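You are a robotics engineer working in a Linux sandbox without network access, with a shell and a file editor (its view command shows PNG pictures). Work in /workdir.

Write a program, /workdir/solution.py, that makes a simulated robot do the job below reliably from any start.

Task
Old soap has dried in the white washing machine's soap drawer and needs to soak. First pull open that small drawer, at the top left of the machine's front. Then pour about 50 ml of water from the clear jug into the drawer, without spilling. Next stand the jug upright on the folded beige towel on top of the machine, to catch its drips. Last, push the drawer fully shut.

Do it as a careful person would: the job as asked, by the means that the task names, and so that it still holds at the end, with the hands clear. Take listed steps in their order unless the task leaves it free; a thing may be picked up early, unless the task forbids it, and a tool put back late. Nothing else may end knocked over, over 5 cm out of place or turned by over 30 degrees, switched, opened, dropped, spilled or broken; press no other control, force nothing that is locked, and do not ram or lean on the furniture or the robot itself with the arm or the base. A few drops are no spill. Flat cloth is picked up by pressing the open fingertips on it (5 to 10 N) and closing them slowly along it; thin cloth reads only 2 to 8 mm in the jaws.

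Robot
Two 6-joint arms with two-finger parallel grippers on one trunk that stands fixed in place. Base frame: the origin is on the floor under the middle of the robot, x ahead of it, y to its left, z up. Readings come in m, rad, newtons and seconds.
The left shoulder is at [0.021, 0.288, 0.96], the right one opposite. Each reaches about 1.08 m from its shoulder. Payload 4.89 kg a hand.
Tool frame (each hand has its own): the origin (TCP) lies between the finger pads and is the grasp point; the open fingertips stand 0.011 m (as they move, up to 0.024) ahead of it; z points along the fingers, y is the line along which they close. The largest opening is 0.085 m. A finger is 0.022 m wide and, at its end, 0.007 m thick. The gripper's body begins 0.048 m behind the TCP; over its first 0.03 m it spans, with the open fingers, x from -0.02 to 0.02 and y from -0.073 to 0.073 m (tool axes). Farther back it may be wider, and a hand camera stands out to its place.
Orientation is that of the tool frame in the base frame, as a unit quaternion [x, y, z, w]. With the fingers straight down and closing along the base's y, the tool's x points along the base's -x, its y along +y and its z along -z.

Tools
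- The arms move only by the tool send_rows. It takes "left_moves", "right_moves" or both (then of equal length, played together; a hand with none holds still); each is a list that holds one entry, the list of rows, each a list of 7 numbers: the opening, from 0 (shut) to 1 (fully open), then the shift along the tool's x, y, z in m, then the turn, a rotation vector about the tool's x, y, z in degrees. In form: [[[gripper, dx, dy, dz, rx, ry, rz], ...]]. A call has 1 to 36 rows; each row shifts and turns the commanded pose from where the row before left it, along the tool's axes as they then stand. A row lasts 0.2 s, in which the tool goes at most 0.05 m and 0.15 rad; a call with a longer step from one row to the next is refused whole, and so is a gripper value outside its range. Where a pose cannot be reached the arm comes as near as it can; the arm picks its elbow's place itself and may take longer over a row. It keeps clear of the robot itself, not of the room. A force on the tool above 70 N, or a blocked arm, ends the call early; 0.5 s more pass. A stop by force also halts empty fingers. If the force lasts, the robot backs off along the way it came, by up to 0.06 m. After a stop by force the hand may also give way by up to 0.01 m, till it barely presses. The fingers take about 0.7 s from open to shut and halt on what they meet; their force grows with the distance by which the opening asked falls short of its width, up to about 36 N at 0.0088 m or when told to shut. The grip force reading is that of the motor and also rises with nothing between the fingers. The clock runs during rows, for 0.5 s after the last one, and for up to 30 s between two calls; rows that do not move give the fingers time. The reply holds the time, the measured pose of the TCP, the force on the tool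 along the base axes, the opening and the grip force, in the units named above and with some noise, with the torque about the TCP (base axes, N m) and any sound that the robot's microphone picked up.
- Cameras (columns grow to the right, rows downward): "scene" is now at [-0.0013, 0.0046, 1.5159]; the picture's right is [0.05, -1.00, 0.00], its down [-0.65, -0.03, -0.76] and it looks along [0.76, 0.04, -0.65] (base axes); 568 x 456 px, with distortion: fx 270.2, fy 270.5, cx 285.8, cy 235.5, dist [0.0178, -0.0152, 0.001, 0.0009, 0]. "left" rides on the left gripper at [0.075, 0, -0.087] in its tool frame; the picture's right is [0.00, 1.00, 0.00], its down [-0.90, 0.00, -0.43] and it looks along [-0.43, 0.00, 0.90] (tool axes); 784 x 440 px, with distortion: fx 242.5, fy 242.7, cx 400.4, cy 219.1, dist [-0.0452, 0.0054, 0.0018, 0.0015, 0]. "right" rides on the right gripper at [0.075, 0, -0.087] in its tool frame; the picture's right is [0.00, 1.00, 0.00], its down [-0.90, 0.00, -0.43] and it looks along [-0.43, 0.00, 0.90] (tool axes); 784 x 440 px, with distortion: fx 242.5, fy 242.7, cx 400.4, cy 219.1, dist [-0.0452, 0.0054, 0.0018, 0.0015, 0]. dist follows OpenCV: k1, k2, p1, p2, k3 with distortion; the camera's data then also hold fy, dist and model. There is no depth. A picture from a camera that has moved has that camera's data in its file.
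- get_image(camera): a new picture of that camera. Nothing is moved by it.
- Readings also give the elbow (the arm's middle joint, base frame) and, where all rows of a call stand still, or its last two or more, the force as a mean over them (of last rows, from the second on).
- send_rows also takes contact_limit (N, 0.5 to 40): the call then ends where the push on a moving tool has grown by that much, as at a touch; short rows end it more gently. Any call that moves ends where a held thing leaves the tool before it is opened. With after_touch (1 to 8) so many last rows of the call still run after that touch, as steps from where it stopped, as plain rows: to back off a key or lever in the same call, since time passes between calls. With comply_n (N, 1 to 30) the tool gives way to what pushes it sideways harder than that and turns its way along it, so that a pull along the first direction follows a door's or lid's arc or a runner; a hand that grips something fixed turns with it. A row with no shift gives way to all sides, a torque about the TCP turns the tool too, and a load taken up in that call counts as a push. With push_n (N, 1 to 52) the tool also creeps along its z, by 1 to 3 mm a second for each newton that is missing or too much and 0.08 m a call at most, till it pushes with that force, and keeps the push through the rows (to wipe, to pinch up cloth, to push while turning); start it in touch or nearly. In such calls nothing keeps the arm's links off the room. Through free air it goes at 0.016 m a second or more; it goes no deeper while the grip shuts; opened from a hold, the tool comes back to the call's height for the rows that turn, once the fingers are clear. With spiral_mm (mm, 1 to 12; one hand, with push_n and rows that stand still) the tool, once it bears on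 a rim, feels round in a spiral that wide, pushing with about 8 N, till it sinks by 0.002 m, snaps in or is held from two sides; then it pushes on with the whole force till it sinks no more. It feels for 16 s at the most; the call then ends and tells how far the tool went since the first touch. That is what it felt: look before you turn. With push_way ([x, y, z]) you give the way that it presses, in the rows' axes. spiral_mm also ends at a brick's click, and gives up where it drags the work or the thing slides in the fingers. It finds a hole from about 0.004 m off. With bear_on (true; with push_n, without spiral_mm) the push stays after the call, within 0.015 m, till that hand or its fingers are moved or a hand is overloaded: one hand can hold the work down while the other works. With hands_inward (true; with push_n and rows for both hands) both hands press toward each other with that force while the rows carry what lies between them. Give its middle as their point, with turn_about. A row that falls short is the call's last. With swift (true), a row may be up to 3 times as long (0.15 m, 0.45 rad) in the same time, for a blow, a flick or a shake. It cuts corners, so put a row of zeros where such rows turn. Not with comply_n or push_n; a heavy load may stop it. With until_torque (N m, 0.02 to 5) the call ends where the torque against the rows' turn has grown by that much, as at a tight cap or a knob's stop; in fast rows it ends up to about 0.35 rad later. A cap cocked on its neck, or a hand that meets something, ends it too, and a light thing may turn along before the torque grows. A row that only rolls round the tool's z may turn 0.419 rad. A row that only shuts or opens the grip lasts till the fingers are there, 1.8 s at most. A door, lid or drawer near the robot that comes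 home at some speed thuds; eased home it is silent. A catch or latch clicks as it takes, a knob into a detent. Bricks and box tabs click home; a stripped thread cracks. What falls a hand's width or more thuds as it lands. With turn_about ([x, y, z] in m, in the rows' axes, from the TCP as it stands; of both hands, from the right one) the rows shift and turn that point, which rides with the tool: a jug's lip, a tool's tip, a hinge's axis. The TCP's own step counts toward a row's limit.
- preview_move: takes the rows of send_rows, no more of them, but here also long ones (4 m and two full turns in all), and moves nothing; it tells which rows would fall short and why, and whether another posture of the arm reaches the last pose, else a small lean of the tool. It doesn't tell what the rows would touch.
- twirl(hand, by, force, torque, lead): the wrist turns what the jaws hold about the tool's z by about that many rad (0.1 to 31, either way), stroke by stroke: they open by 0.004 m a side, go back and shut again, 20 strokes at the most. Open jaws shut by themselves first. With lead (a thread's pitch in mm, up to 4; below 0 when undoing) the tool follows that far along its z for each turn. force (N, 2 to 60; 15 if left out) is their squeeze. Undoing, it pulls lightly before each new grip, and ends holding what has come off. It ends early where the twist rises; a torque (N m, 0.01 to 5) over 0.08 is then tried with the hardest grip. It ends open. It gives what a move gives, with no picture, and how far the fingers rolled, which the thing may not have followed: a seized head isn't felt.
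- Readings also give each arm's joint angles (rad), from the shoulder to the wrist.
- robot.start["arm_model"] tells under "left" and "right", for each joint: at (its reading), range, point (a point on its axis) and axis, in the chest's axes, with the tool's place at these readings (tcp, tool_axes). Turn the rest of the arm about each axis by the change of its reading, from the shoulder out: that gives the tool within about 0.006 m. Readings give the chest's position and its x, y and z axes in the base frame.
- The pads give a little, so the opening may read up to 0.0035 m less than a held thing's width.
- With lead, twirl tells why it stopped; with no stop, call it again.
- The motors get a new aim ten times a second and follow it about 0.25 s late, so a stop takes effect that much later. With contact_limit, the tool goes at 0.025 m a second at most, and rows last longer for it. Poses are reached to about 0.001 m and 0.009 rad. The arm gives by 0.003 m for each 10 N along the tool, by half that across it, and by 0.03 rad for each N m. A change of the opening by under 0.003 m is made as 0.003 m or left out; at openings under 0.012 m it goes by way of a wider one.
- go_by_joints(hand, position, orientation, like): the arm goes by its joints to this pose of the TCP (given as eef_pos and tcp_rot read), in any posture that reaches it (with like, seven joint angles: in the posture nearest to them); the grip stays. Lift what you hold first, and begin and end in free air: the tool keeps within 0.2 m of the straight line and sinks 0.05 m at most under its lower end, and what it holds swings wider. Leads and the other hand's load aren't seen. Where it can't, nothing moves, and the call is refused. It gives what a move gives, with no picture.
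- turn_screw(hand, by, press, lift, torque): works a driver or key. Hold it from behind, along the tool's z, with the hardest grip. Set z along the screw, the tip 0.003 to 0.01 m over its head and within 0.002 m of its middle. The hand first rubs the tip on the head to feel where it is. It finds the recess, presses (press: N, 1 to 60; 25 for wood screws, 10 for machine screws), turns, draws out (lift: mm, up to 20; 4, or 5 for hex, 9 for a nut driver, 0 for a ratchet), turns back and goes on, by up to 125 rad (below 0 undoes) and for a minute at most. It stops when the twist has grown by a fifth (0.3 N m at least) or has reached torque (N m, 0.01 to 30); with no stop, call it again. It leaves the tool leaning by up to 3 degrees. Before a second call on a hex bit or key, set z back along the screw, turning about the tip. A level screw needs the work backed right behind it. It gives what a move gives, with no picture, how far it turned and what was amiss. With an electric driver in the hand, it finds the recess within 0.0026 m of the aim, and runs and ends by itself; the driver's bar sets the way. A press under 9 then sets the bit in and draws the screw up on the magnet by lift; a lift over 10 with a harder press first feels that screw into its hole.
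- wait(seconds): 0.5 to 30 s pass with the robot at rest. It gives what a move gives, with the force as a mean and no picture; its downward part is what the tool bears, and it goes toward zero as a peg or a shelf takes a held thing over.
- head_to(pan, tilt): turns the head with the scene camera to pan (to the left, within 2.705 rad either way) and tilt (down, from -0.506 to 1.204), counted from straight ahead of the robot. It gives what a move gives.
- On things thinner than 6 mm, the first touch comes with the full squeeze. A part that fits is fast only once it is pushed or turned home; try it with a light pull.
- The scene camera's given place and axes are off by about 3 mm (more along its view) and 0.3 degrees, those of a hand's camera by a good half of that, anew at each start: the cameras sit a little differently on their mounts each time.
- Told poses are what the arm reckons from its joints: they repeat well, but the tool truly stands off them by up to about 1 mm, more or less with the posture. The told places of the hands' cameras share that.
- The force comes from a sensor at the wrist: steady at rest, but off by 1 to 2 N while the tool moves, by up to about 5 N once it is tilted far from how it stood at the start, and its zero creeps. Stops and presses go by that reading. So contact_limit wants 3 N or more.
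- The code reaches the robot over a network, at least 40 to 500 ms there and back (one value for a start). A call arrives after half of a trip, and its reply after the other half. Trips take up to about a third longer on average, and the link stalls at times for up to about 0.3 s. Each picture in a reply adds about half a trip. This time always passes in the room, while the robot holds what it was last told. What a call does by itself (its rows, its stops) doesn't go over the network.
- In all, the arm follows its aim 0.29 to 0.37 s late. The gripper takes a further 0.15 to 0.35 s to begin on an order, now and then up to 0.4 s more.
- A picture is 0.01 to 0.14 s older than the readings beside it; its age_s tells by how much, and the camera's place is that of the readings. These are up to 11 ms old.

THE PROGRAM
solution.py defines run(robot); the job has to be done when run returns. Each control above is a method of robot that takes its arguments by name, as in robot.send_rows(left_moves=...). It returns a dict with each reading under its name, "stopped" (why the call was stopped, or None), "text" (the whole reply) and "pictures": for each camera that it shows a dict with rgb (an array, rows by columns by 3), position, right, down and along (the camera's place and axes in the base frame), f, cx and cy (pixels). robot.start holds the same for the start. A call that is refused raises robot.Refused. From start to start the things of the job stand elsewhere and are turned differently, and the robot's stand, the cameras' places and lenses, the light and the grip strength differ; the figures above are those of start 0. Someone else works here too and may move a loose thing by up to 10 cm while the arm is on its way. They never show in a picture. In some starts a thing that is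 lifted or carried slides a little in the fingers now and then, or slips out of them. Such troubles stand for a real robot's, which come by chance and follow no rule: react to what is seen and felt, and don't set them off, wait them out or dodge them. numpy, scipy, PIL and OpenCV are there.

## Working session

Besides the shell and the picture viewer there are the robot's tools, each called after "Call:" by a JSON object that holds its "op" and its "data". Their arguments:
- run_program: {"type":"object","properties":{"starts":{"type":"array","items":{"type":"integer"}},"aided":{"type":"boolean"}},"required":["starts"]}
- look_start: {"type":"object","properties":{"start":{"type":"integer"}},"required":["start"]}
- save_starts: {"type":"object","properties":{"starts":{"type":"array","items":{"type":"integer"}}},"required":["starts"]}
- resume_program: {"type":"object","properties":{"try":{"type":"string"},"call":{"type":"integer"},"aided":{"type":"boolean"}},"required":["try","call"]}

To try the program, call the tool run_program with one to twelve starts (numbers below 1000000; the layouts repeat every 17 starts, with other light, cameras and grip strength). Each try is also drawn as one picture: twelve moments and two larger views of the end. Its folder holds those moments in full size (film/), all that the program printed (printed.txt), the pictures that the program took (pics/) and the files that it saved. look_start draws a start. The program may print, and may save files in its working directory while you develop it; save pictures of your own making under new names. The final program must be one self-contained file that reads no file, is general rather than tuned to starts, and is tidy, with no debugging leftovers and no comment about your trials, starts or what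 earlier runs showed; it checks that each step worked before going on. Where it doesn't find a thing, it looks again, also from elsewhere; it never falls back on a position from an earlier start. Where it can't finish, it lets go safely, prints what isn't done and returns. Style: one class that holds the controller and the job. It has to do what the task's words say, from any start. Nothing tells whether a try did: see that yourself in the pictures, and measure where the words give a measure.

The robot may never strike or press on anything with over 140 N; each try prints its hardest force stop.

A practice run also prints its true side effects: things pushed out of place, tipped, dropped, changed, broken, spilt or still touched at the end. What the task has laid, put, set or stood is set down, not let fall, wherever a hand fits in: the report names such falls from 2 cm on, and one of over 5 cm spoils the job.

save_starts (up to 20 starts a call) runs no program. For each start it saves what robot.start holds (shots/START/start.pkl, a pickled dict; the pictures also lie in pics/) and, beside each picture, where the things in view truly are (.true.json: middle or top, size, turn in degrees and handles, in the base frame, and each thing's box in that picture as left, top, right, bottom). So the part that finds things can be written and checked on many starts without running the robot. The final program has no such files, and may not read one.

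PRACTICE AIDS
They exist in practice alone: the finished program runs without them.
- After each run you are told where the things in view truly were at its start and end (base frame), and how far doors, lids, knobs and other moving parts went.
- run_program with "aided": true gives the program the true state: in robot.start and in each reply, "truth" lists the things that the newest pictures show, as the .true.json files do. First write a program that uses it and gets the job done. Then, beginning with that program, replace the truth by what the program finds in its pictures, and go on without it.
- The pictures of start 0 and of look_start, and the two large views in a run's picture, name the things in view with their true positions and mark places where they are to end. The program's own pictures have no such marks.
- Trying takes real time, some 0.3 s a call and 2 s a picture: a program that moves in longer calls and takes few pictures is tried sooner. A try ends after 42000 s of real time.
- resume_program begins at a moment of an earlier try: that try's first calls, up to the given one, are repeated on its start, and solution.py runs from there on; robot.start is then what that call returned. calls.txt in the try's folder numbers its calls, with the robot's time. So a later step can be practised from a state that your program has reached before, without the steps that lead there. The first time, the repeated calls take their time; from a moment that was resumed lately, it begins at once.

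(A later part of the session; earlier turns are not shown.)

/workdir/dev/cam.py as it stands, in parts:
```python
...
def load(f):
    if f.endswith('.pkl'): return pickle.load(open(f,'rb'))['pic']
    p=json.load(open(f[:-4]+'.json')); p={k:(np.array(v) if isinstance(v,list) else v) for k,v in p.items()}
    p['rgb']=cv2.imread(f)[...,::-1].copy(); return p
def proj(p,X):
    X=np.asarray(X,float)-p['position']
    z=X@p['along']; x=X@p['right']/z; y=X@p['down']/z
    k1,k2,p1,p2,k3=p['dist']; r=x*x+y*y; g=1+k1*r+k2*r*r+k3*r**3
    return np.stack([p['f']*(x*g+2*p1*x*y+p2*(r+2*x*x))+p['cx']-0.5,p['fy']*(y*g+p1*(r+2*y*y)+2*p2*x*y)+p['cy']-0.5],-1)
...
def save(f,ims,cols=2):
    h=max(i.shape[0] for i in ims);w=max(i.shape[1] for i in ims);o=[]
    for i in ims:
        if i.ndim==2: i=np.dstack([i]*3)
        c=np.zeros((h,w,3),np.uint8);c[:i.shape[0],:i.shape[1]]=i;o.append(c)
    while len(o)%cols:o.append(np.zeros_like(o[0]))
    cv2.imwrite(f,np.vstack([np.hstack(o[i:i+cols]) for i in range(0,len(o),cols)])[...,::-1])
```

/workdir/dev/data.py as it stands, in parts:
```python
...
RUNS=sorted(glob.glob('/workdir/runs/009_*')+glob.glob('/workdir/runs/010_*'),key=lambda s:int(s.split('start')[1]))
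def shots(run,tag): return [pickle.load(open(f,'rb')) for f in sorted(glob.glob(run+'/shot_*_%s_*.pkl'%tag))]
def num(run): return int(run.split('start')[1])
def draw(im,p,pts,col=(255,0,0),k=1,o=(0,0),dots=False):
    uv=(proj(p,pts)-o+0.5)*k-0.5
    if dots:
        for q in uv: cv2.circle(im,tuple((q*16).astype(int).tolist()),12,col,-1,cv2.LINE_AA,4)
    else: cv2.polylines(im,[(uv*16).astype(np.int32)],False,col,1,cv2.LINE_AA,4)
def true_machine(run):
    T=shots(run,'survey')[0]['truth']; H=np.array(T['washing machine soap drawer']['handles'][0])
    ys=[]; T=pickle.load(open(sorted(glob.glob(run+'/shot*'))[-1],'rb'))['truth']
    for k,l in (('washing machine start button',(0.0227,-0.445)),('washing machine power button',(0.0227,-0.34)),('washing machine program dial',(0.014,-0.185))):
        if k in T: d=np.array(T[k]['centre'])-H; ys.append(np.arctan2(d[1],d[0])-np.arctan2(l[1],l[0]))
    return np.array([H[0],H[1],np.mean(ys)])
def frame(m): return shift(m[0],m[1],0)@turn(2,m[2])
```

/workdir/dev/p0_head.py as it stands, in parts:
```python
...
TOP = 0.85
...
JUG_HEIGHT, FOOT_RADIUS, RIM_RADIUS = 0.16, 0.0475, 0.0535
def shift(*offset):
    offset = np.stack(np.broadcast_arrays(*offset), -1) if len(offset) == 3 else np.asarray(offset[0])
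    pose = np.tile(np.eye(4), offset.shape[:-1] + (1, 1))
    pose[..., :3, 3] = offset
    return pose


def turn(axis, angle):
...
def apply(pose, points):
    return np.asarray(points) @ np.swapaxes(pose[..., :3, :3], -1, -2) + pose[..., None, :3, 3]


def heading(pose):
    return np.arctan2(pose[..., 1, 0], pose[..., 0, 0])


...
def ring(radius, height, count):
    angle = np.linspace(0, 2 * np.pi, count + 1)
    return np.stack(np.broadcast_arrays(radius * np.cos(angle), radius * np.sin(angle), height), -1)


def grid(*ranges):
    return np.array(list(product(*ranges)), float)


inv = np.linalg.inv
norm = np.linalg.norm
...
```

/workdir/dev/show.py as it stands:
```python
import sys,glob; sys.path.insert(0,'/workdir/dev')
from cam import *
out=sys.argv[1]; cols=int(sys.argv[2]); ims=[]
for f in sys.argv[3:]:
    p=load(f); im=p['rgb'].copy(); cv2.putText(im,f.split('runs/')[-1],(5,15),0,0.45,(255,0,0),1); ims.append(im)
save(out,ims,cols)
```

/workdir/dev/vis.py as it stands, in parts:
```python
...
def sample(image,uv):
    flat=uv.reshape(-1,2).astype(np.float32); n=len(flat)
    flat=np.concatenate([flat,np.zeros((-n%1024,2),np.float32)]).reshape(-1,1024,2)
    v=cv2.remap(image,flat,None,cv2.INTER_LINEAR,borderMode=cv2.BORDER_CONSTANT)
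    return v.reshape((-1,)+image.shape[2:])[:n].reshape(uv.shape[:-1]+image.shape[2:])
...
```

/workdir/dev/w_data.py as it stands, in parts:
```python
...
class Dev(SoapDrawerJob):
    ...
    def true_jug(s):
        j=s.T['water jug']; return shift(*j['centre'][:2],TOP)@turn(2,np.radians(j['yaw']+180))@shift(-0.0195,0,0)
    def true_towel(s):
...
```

View /tmp/a.png

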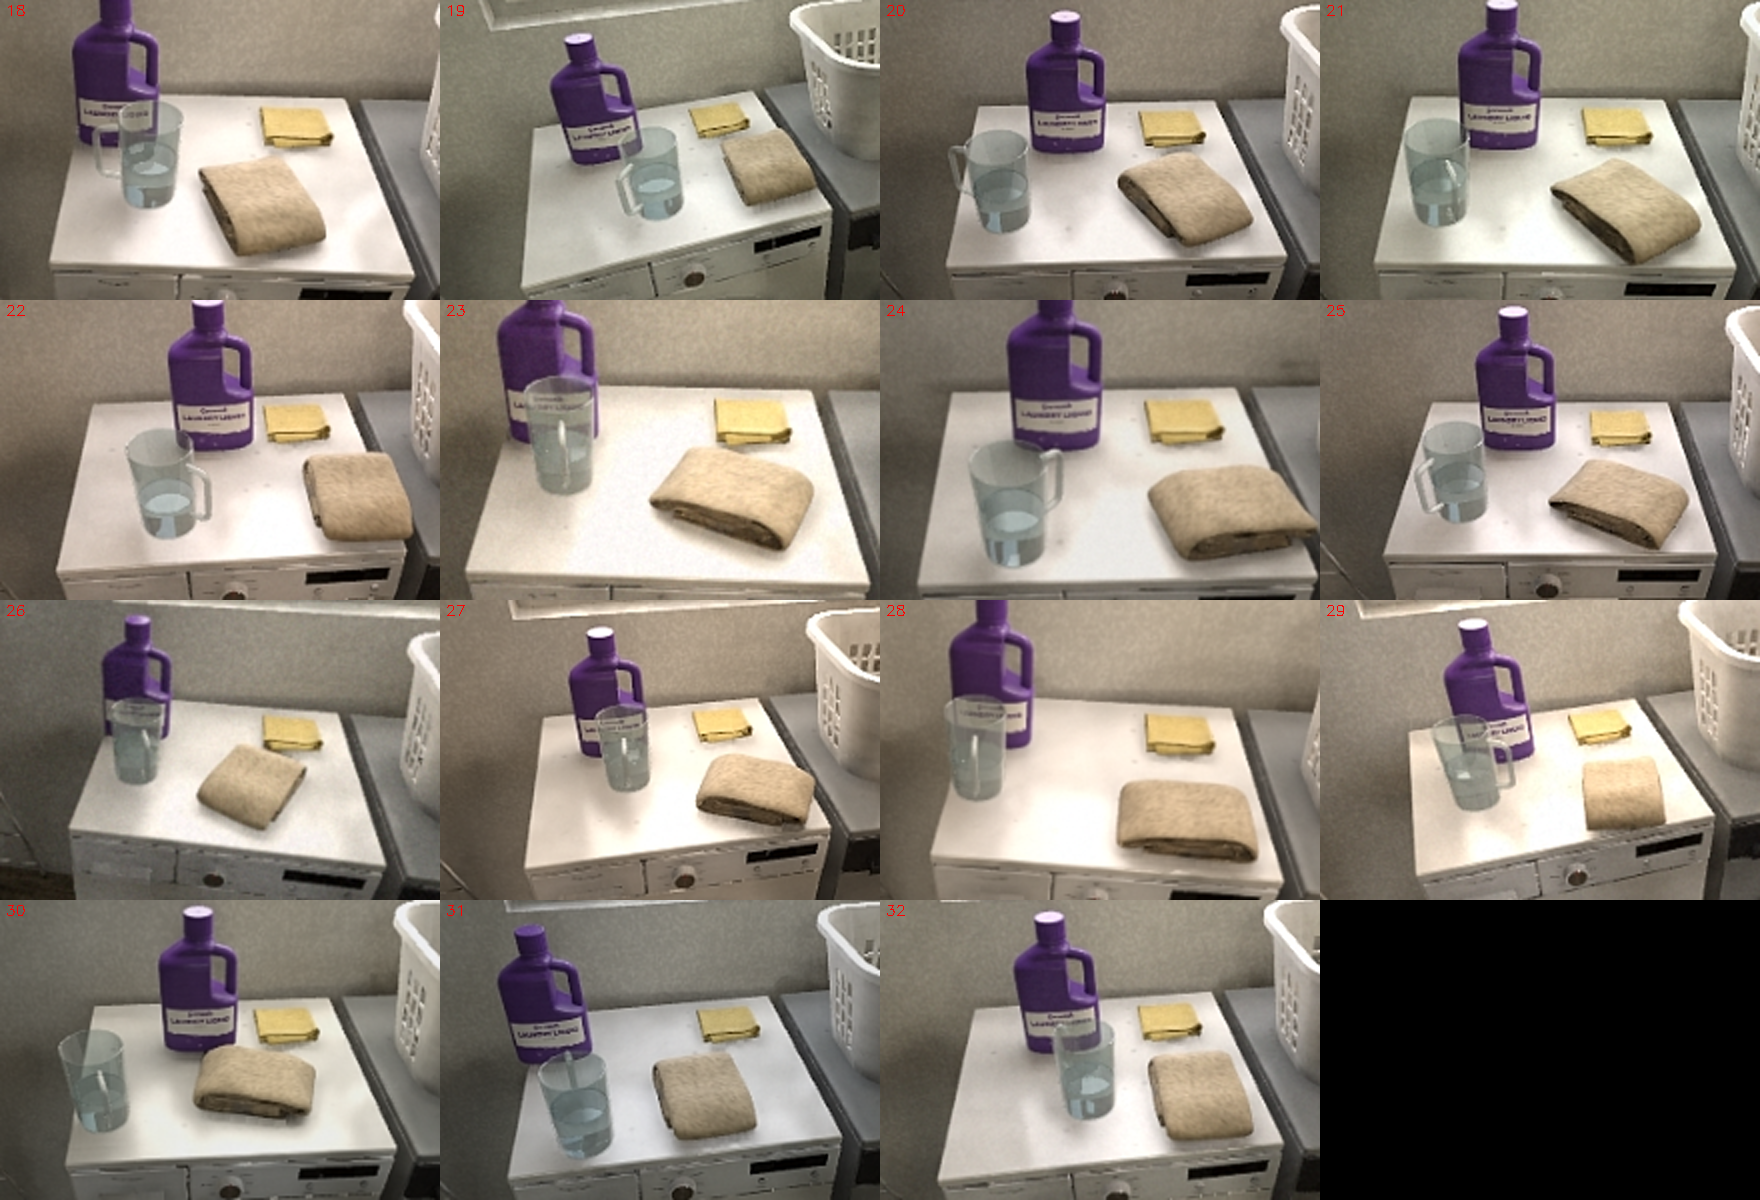

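```bash
cd /workdir/dev; cat >> data.py <<'E'
def true_jug(T,off=0.0195):
    j=T['water jug']; return shift(*j['centre'][:2],j['foot_top_z'][0])@turn(2,np.radians(j['yaw']+180))@shift(-off,0,0)
def true_towel(T):
    t=T['folded hand towel']; return shift(*t['centre'][:2],TOP)@turn(2,np.radians(t['yaw']))
E
python3 - <<'E'
from data import *
np.set_printoptions(precision=2)
for r in RUNS:
    M=frame(true_machine(r)); d=shots(r,'survey')[0]; p=d['pic']; T=d['truth']
    g=np.log(cv2.GaussianBlur(p['rgb'].astype(np.float32),(0,0),1)+8)
    c=np.dstack([g[...,0]-g[...,1],g[...,2]-g[...,1],g[...,1]])
    top=sample(c,proj(p,apply(M,grid(np.arange(.05,.56,.01),np.arange(-.47,.1,.01),[TOP])))); w=np.median(top,0)
    def st(pts): a=sample(c,proj(p,pts))-w; return '%s±%s'%(np.median(a,0),a.std(0)[:2])
    b=T.get('laundry detergent'); 
    print(num(r),'w',w,'tow',st(apply(true_towel(T),grid(np.arange(-.08,.08,.01),np.arange(-.06,.06,.01),[.05]))),'water',st(apply(true_jug(T),grid([-.02,0,.02],[-.02,0,.02],[.02,.03,.04,.05]))),'upper',st(apply(true_jug(T),grid([-.02,0,.02],[-.02,0,.02],[.12,.13,.14]))),'yel',st(T['wiping cloth']['centre']+grid([-.02,0,.02],[-.02,0,.02],[0.01])), apply(inv(M),[b['centre']])[0][:2],round(b['yaw']-np.degrees(heading(M))))
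E
```

```text
Traceback (most recent call last):
  File "<stdin>", line 10, in <module>
KeyError: 'wiping cloth'
```

```bash
cd /workdir/dev; python3 - <<'E'
from data import *
np.set_printoptions(precision=2)
for r in RUNS:
    M=frame(true_machine(r)); d=shots(r,'survey')[0]; p=d['pic']; T=d['truth']
    g=np.log(cv2.GaussianBlur(p['rgb'].astype(np.float32),(0,0),1)+8)
    c=np.dstack([g[...,0]-g[...,1],g[...,2]-g[...,1],g[...,1]])
    top=sample(c,proj(p,apply(M,grid(np.arange(.05,.56,.01),np.arange(-.47,.1,.01),[TOP])))); w=np.median(top,0)
    def st(pts): a=sample(c,proj(p,pts))-w; return '%s'%(np.median(a,0))
    b=pickle.load(open(sorted(glob.glob(r+'/shot*'))[-1],'rb'))['truth'].get('laundry detergent'); 
    print(num(r),'w',w,'tow',st(apply(true_towel(T),grid(np.arange(-.08,.08,.01),np.arange(-.06,.06,.01),[.05]))),'wat',st(apply(true_jug(T),grid([-.02,0,.02],[-.02,0,.02],[.02,.03,.04,.05]))),'up',st(apply(true_jug(T),grid([-.02,0,.02],[-.02,0,.02],[.12,.13,.14]))),'yel',st(apply(M,grid([.42,.44,.46],[-.33,-.35,-.37],[0.87]))), (apply(inv(M),[b['centre']])[0][:2],round(b['yaw']-np.degrees(heading(M)))) if b else '')
E
```

```text
18 w [ 0.05 -0.05  5.34] tow [ 0.07 -0.12 -0.01] wat [-0.08  0.   -0.29] up [-0.02  0.02 -0.43] yel [ 0.09 -0.35  0.06] (array([0.4 , 0.02]), -90)
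19 w [ 0.01 -0.06  5.23] tow [ 0.07 -0.13 -0.04] wat [-0.1   0.02 -0.09] up [-0.06  0.   -0.14] yel [ 0.09 -0.36  0.07] (array([ 0.4 , -0.07]), -90)
20 w [ 0.05 -0.05  5.2 ] tow [ 0.07 -0.13  0.03] wat [-0.1  -0.   -0.38] up [-0.05 -0.   -0.19] yel [ 0.08 -0.35  0.11] (array([ 0.4 , -0.11]), -90)
21 w [ 0.02 -0.08  5.29] tow [ 0.07 -0.12  0.02] wat [-0.08 -0.01 -0.33] up [-0.05 -0.01 -0.27] yel [ 0.08 -0.36  0.1 ] (array([ 0.4, -0.1]), -90)
22 w [ 0.07 -0.05  5.3 ] tow [ 0.07 -0.14 -0.08] wat [-0.1   0.03 -0.04] up [-0.04 -0.02 -0.25] yel [ 0.08 -0.35  0.08] (array([ 0.4 , -0.17]), -90)
23 w [ 0.05 -0.08  5.44] tow [ 0.07 -0.12 -0.02] wat [-0.04 -0.01 -0.42] up [-0.03 -0.02 -0.47] yel [ 0.03 -0.31  0.05] (array([0.4 , 0.02]), -90)
24 w [ 0.05 -0.06  5.23] tow [ 0.07 -0.13 -0.02] wat [-0.11  0.03 -0.15] up [-0.04 -0.01 -0.26] yel [ 0.09 -0.36  0.09] (array([ 0.4 , -0.11]), -90)
25 w [ 0.06 -0.04  5.24] tow [ 0.07 -0.12  0.02] wat [-0.09 -0.   -0.3 ] up [-0.06 -0.01 -0.21] yel [ 0.08 -0.34  0.13] (array([ 0.4 , -0.12]), -89)
26 w [ 0.04 -0.06  5.32] tow [ 0.08 -0.14 -0.07] wat [-0.07  0.   -0.49] up [-0.04  0.01 -0.59] yel [ 0.09 -0.37  0.03] (array([0.4 , 0.03]), -89)
27 w [ 0.07 -0.08  5.35] tow [ 0.07 -0.13 -0.04] wat [-0.06 -0.01 -0.43] up [-0.02 -0.   -0.42] yel [ 0.07 -0.35  0.08] (array([ 0.4 , -0.08]), -90)
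28 w [ 0.07 -0.07  5.36] tow [ 0.07 -0.13 -0.09] wat [-0.06 -0.01 -0.37] up [-0.02 -0.01 -0.46] yel [ 0.09 -0.36  0.  ] (array([0.4 , 0.04]), -90)
29 w [ 0.06 -0.08  5.44] tow [ 0.07 -0.13  0.  ] wat [-0.05  0.   -0.41] up [-0.03  0.   -0.47] yel [ 0.   -0.32  0.08] (array([ 0.4, -0.1]), -90)
30 w [ 0.03 -0.07  5.21] tow [ 0.07 -0.13  0.  ] wat [-0.09  0.01 -0.41] up [-0.06 -0.   -0.22] yel [ 0.09 -0.36  0.12] (array([ 0.4 , -0.15]), -90)
31 w [ 0.   -0.01  5.18] tow [ 0.08 -0.14 -0.06] wat [-0.1   0.   -0.32] up [-0.06 -0.01 -0.27] yel [ 0.09 -0.36  0.03] (array([0.4 , 0.05]), -90)
32 w [ 0.04 -0.04  5.26] tow [ 0.07 -0.14 -0.03] wat [-0.1   0.02 -0.14] up [-0.01  0.05 -0.51] yel [ 0.09 -0.36  0.08] (array([ 0.4 , -0.11]), -90)
```

```bash
cd /workdir/dev; python3 - <<'E'
from data import *
ims=[]
for r in RUNS[:12]:
    S=shots(r,'held'); d=S[-2]; p=d['pic']; J=d['aim'][d['holder']]@inv(d['hold'])
    u,v=proj(p,apply(J,[[0,0,0.13]]))[0].astype(int)
    im=p['rgb'][40:380,max(u-230,0):u+230].copy(); cv2.putText(im,str(num(r)),(5,15),0,0.5,(255,0,0),1); ims.append(im)
save('/tmp/a.png',ims,4)
E
```

```text
(no output)
```

View /tmp/a.png

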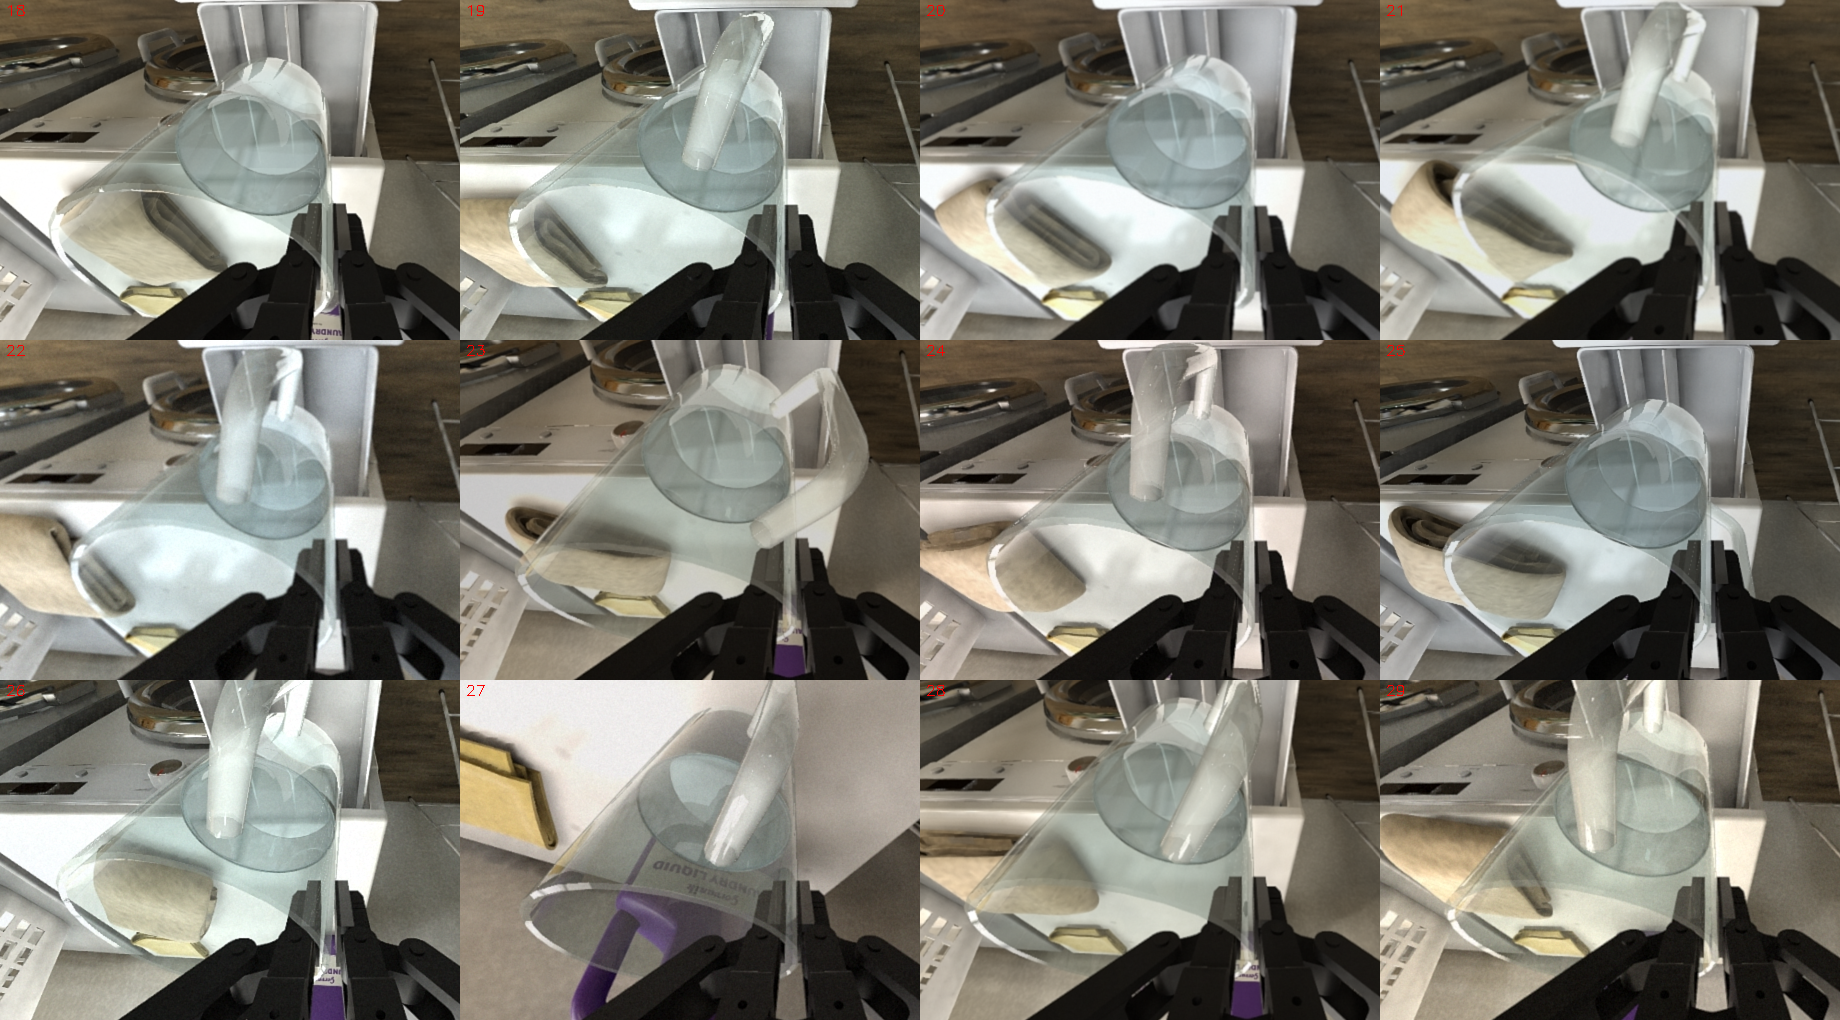

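```bash
cd /workdir/dev; cat >> data.py <<'E'
def zoom(p,c,hw,hh,k):
    x0,y0=int(max(c[0]-hw,0)),int(max(c[1]-hh,0))
    return cv2.resize(p['rgb'][y0:y0+2*hh,x0:x0+2*hw],None,fx=k,fy=k,interpolation=cv2.INTER_CUBIC),(x0,y0)
E
python3 - <<'E'
from data import *
ims=[]
r=RUNS[0]
for d in [shots(r,'jug')[1],shots(r,'near')[1],shots(r,'held')[0],shots(r,'held')[1]]:
    p=d['pic']; J=true_jug(d['truth'])
    k=3
    im,o=zoom(p,proj(p,apply(J,[[0,0,0.12]]))[0],150,135,k)
    for R,z in((FOOT_RADIUS,0),(RIM_RADIUS,.16)): draw(im,p,apply(J,ring(R,z,36)),k=k,o=o,dots=True)
    ims.append(im)
save('/tmp/a.png',ims,2)
E
```

```text
(no output)
```

View /tmp/a.png

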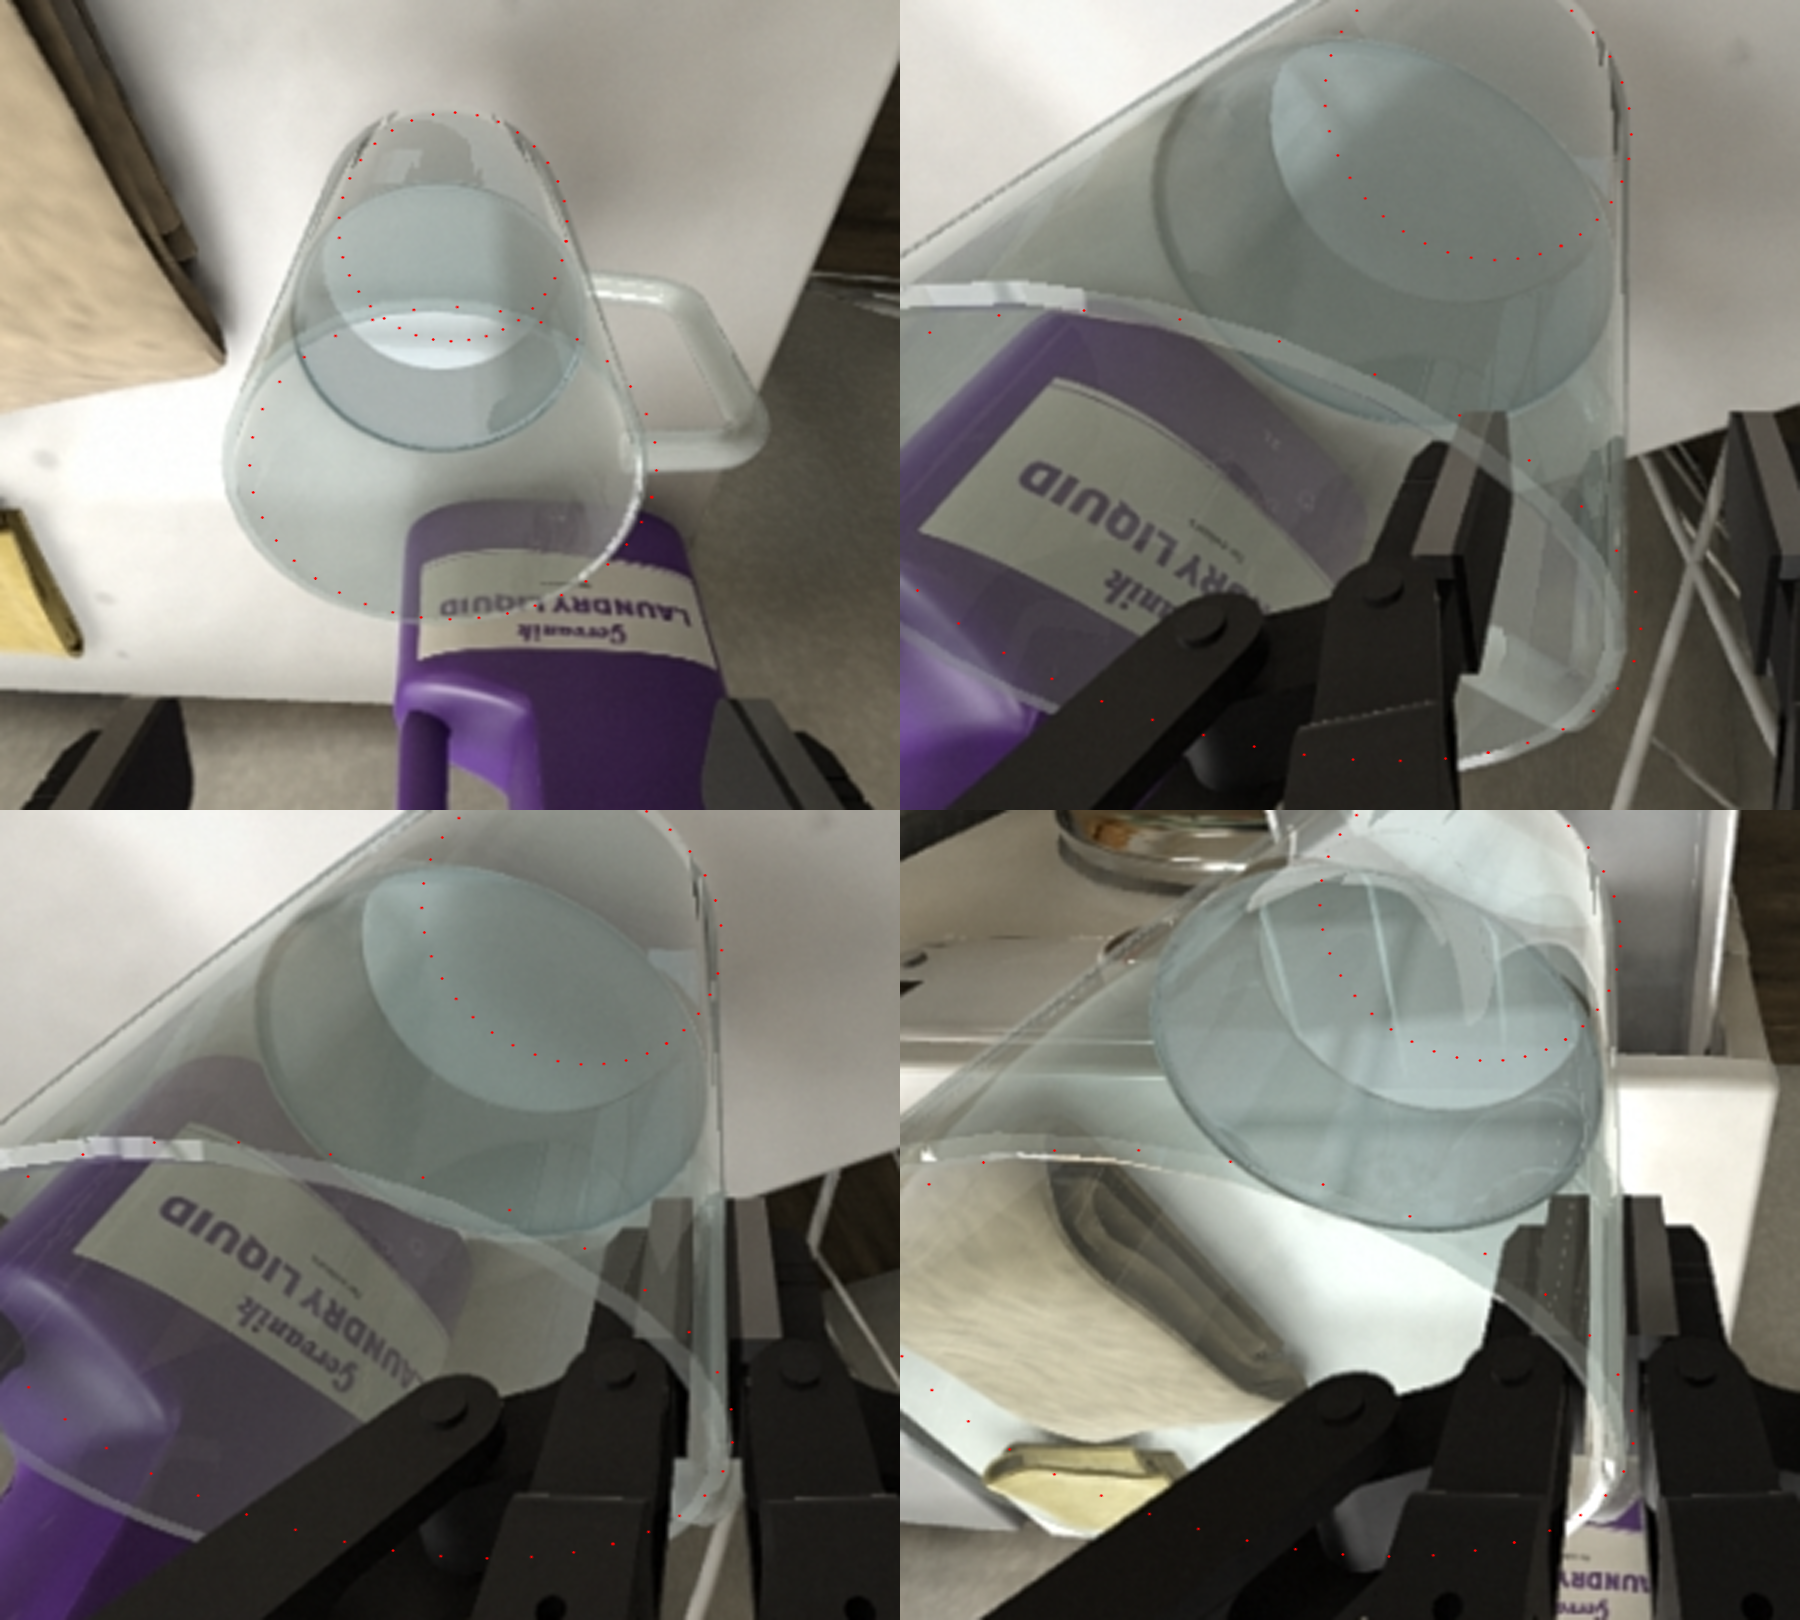

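```bash
cd /workdir; python3 dev/show.py /tmp/a.png 2 runs/007_start0/shot_r6{0,4,6,8}.pkl runs/007_start0/shot_l6{6,8}a.pkl runs/008_start0/shot_{a,b}.pkl; tail -n 25 runs/008_start0/solution.py; cut -c1-200 runs/008_start0/printed.txt | head -30
```

```text
    def M(x,y,z): return H+F@[x,y,z]
    a=np.radians(-85); u=np.array([np.cos(a),np.sin(a),0]); C=np.array([0.739,0.032,0.85])+u*0.024
    az=155;pitch=15
    n=np.array([np.cos(np.radians(az)),np.sin(np.radians(az)),0]); t=np.cross(UP,n)
    z=-UP*np.cos(np.radians(pitch))-t*np.sin(np.radians(pitch))-n*0.037
    R=frame(z,t); G=C+n*0.0515+UP*0.146
    lip0=C-n*0.0535+UP*0.16
    def hold(lip,yaw,tilt):
        Y=Rot.from_euler('z',yaw-az,degrees=True); m=Y.apply(n)
        Q=(Rot.from_rotvec(np.cross(m,UP)*np.radians(tilt))*Y).as_matrix()
        return lip+Q@(G-lip0),Q@R
    d.cmd['right']=hold(M(-0.055,0.05,1.04),90,0)
    return d,M,F,hold
def run(robot):
    d,M,F,hold=setup(robot); h='right'
    def P(x):
        y=np.interp(x,[0,50,62],[0.05,0.05,0.04])
        return hold(M(-0.055,y,np.interp(x,[0,30,50,60,66,70],[1.04,0.95,0.88,0.855,0.848,0.845])),90,x)
    d.move('left',M(-0.2,0.17,0.95),frame(F@[0.7,-0.4,-0.65],[0,0,-1]))
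    d.path(h,[P(x) for x in list(np.linspace(0,56,15)[1:])+[59,61.5,63.5,65,66.5,68,69]])
    d.shot('right','a'); d.shot('left','b'); d.shot('right','c'); d.shot('left','d')
    d.path(h,[P(x) for x in [66,62,58]+list(np.linspace(54,0,14))])
    d.shot('right','e')
    r=robot.wait(seconds=1); print(time.time()-d.t0)
    d.shot('right','f'); d.shot('left','g')
left t 55.3 at [0.4131 0.3067 0.9717] err 0.0527 0.124 F [3.5, 3.7, -1.9] M [-0.43, 0.12, -0.58] w 0.0852 0.0 q [-0.775, -0.789, 0.0, 2.765, 2.077, 0.641, -1.435] None []
right t 60.3 err 0.0009 0.005 F [0.7, -1.7, -4.0] None 0.0052 None wall 290
right t 65.7 err 0.0009 0.009 F [-0.9, 0.8, -5.3] None 0.0052 None wall 908
1036.6140472888947
```

View /tmp/a.png

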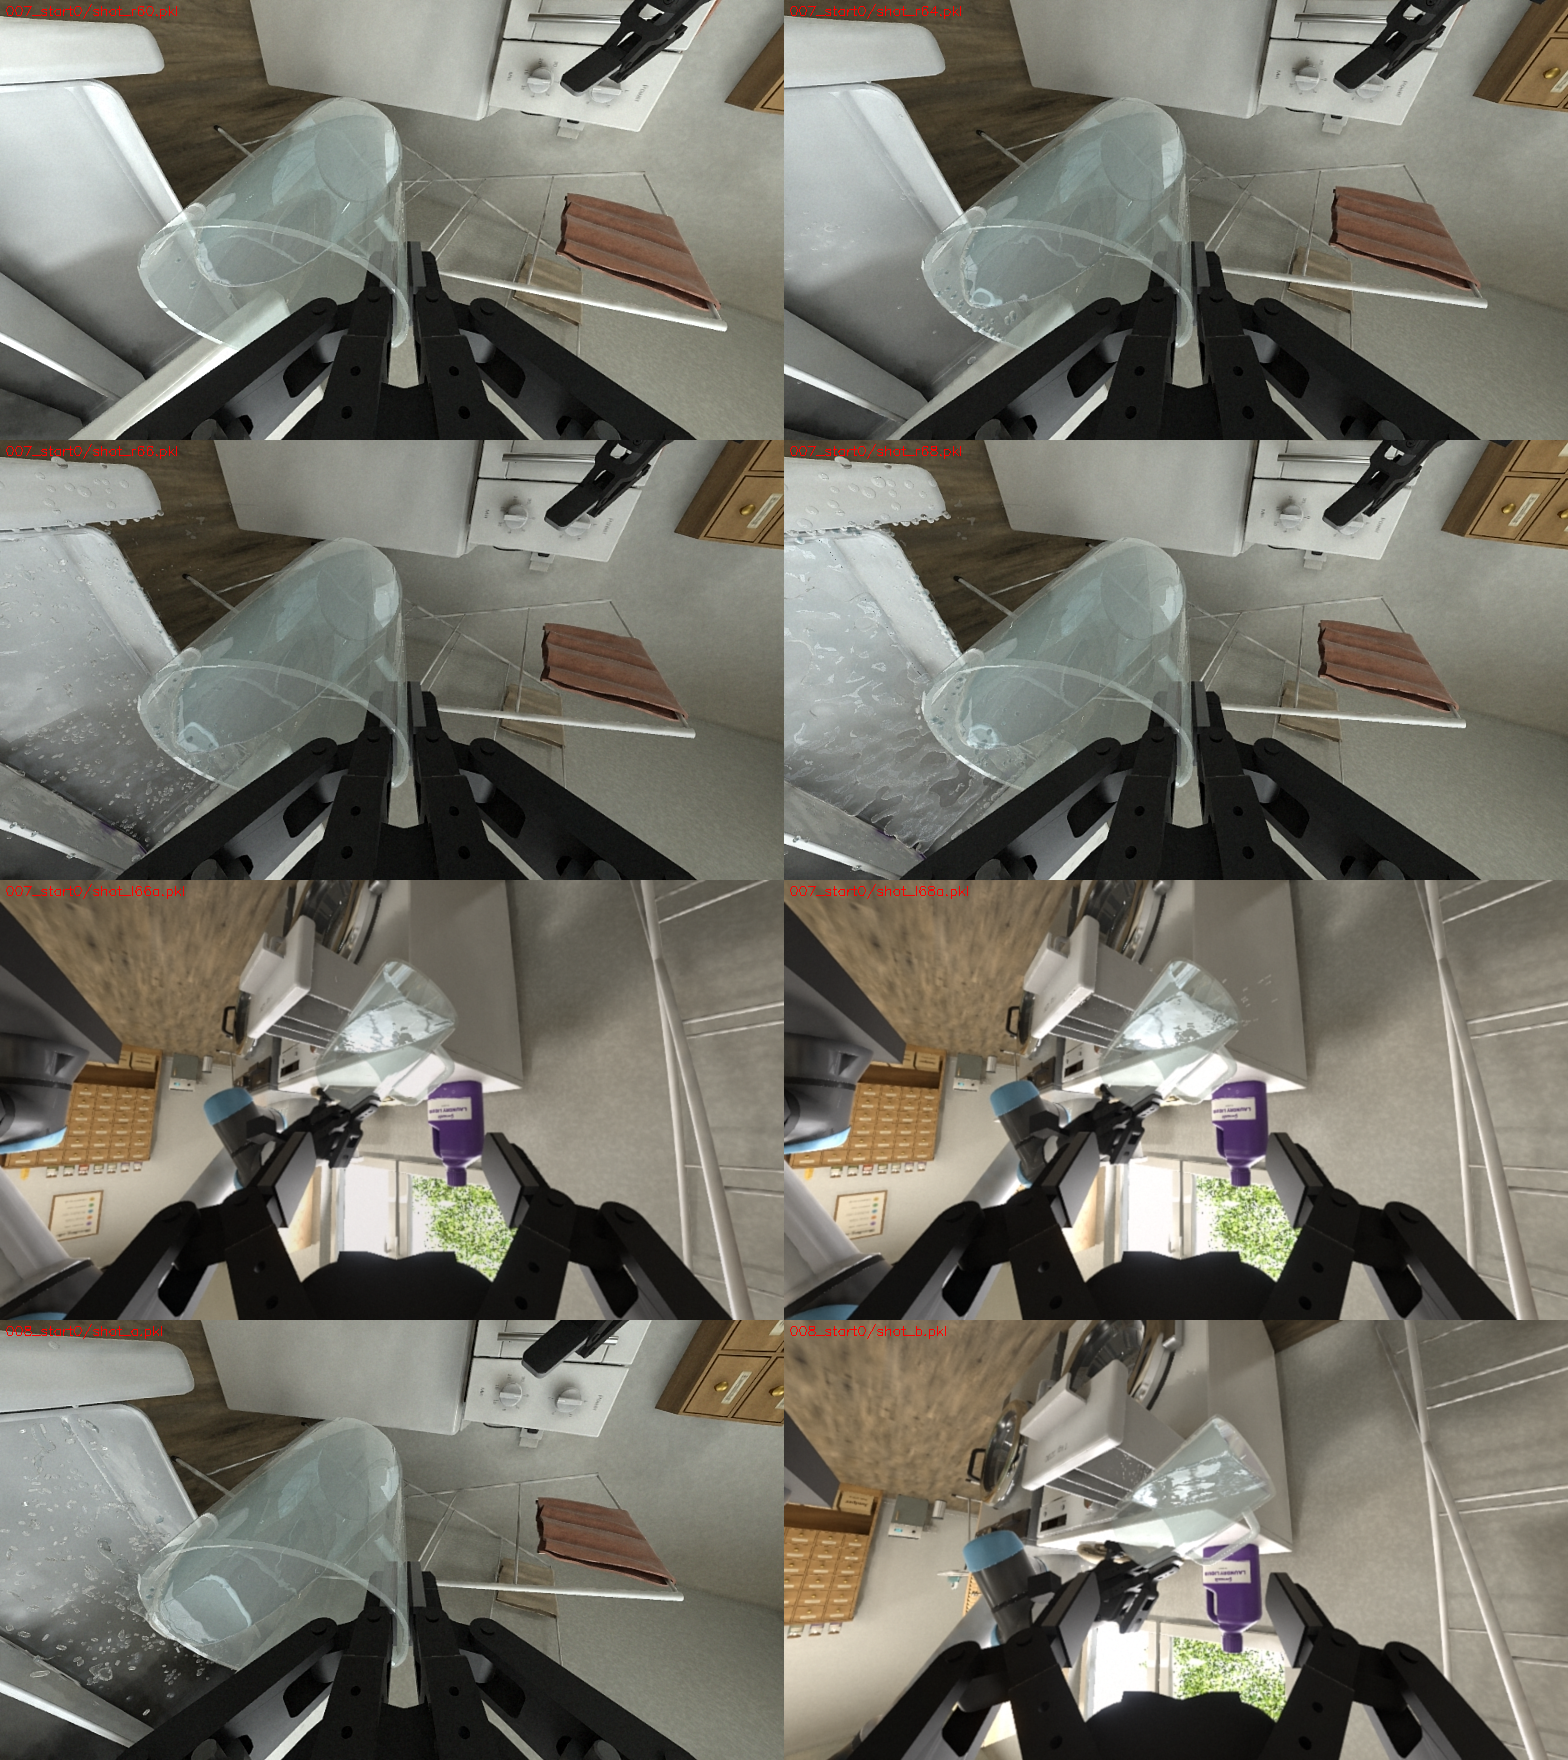

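```bash
cd /workdir/dev; sed -i 's/off=0.0195/off=0.024/' data.py; sed -i 's/shift(-0.0195,0,0)/shift(-0.024,0,0)/' w_data.py; cat > j1.py <<'E'
from data import *
def grad(p,blur=0.9,floor=0.004,ch=0):
    g=np.log(p['rgb'].astype(np.float32)@np.float32([.6,.3,.1])+12)
    g=cv2.GaussianBlur(g,(0,0),blur)
    s=np.dstack([cv2.Sobel(g,cv2.CV_32F,1,0),cv2.Sobel(g,cv2.CV_32F,0,1)])*blur/8
    e=cv2.GaussianBlur((s*s).sum(2),(0,0),3*blur)
    return s/np.sqrt(e+floor**2)[...,None]
def tensor(s,blur):
    n=np.linalg.norm(s,axis=2,keepdims=True)+1e-6
    t=np.dstack([s[...,0]**2-s[...,1]**2,2*s[...,0]*s[...,1]])/n
    return cv2.GaussianBlur(t,(0,0),blur) if blur else t
if __name__=='__main__':
  ims=[]
  for r,tag,i in ((0,'jug',1),(5,'jug',0),(8,'jug',1),(0,'held',1),(5,'held',1),(8,'held',0)):
    d=shots(RUNS[r],tag)[i]; p=d['pic']; J=true_jug(d['truth']); t=tensor(grad(p,1.1),0.8)
    hsv=np.dstack([(np.arctan2(t[...,1],t[...,0])%(2*np.pi))*90/np.pi,np.full(t.shape[:2],200),np.clip(norm(t,axis=2)*160,0,255)]).astype(np.uint8)
    q=dict(p,rgb=cv2.cvtColor(hsv,cv2.COLOR_HSV2RGB))
    ims.append(zoom(q,proj(p,apply(J,[[0,0,0.12]]))[0],150,140,2)[0])
  save('/tmp/a.png',ims,3)
E
python3 j1.py
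```

```text
(no output)
```

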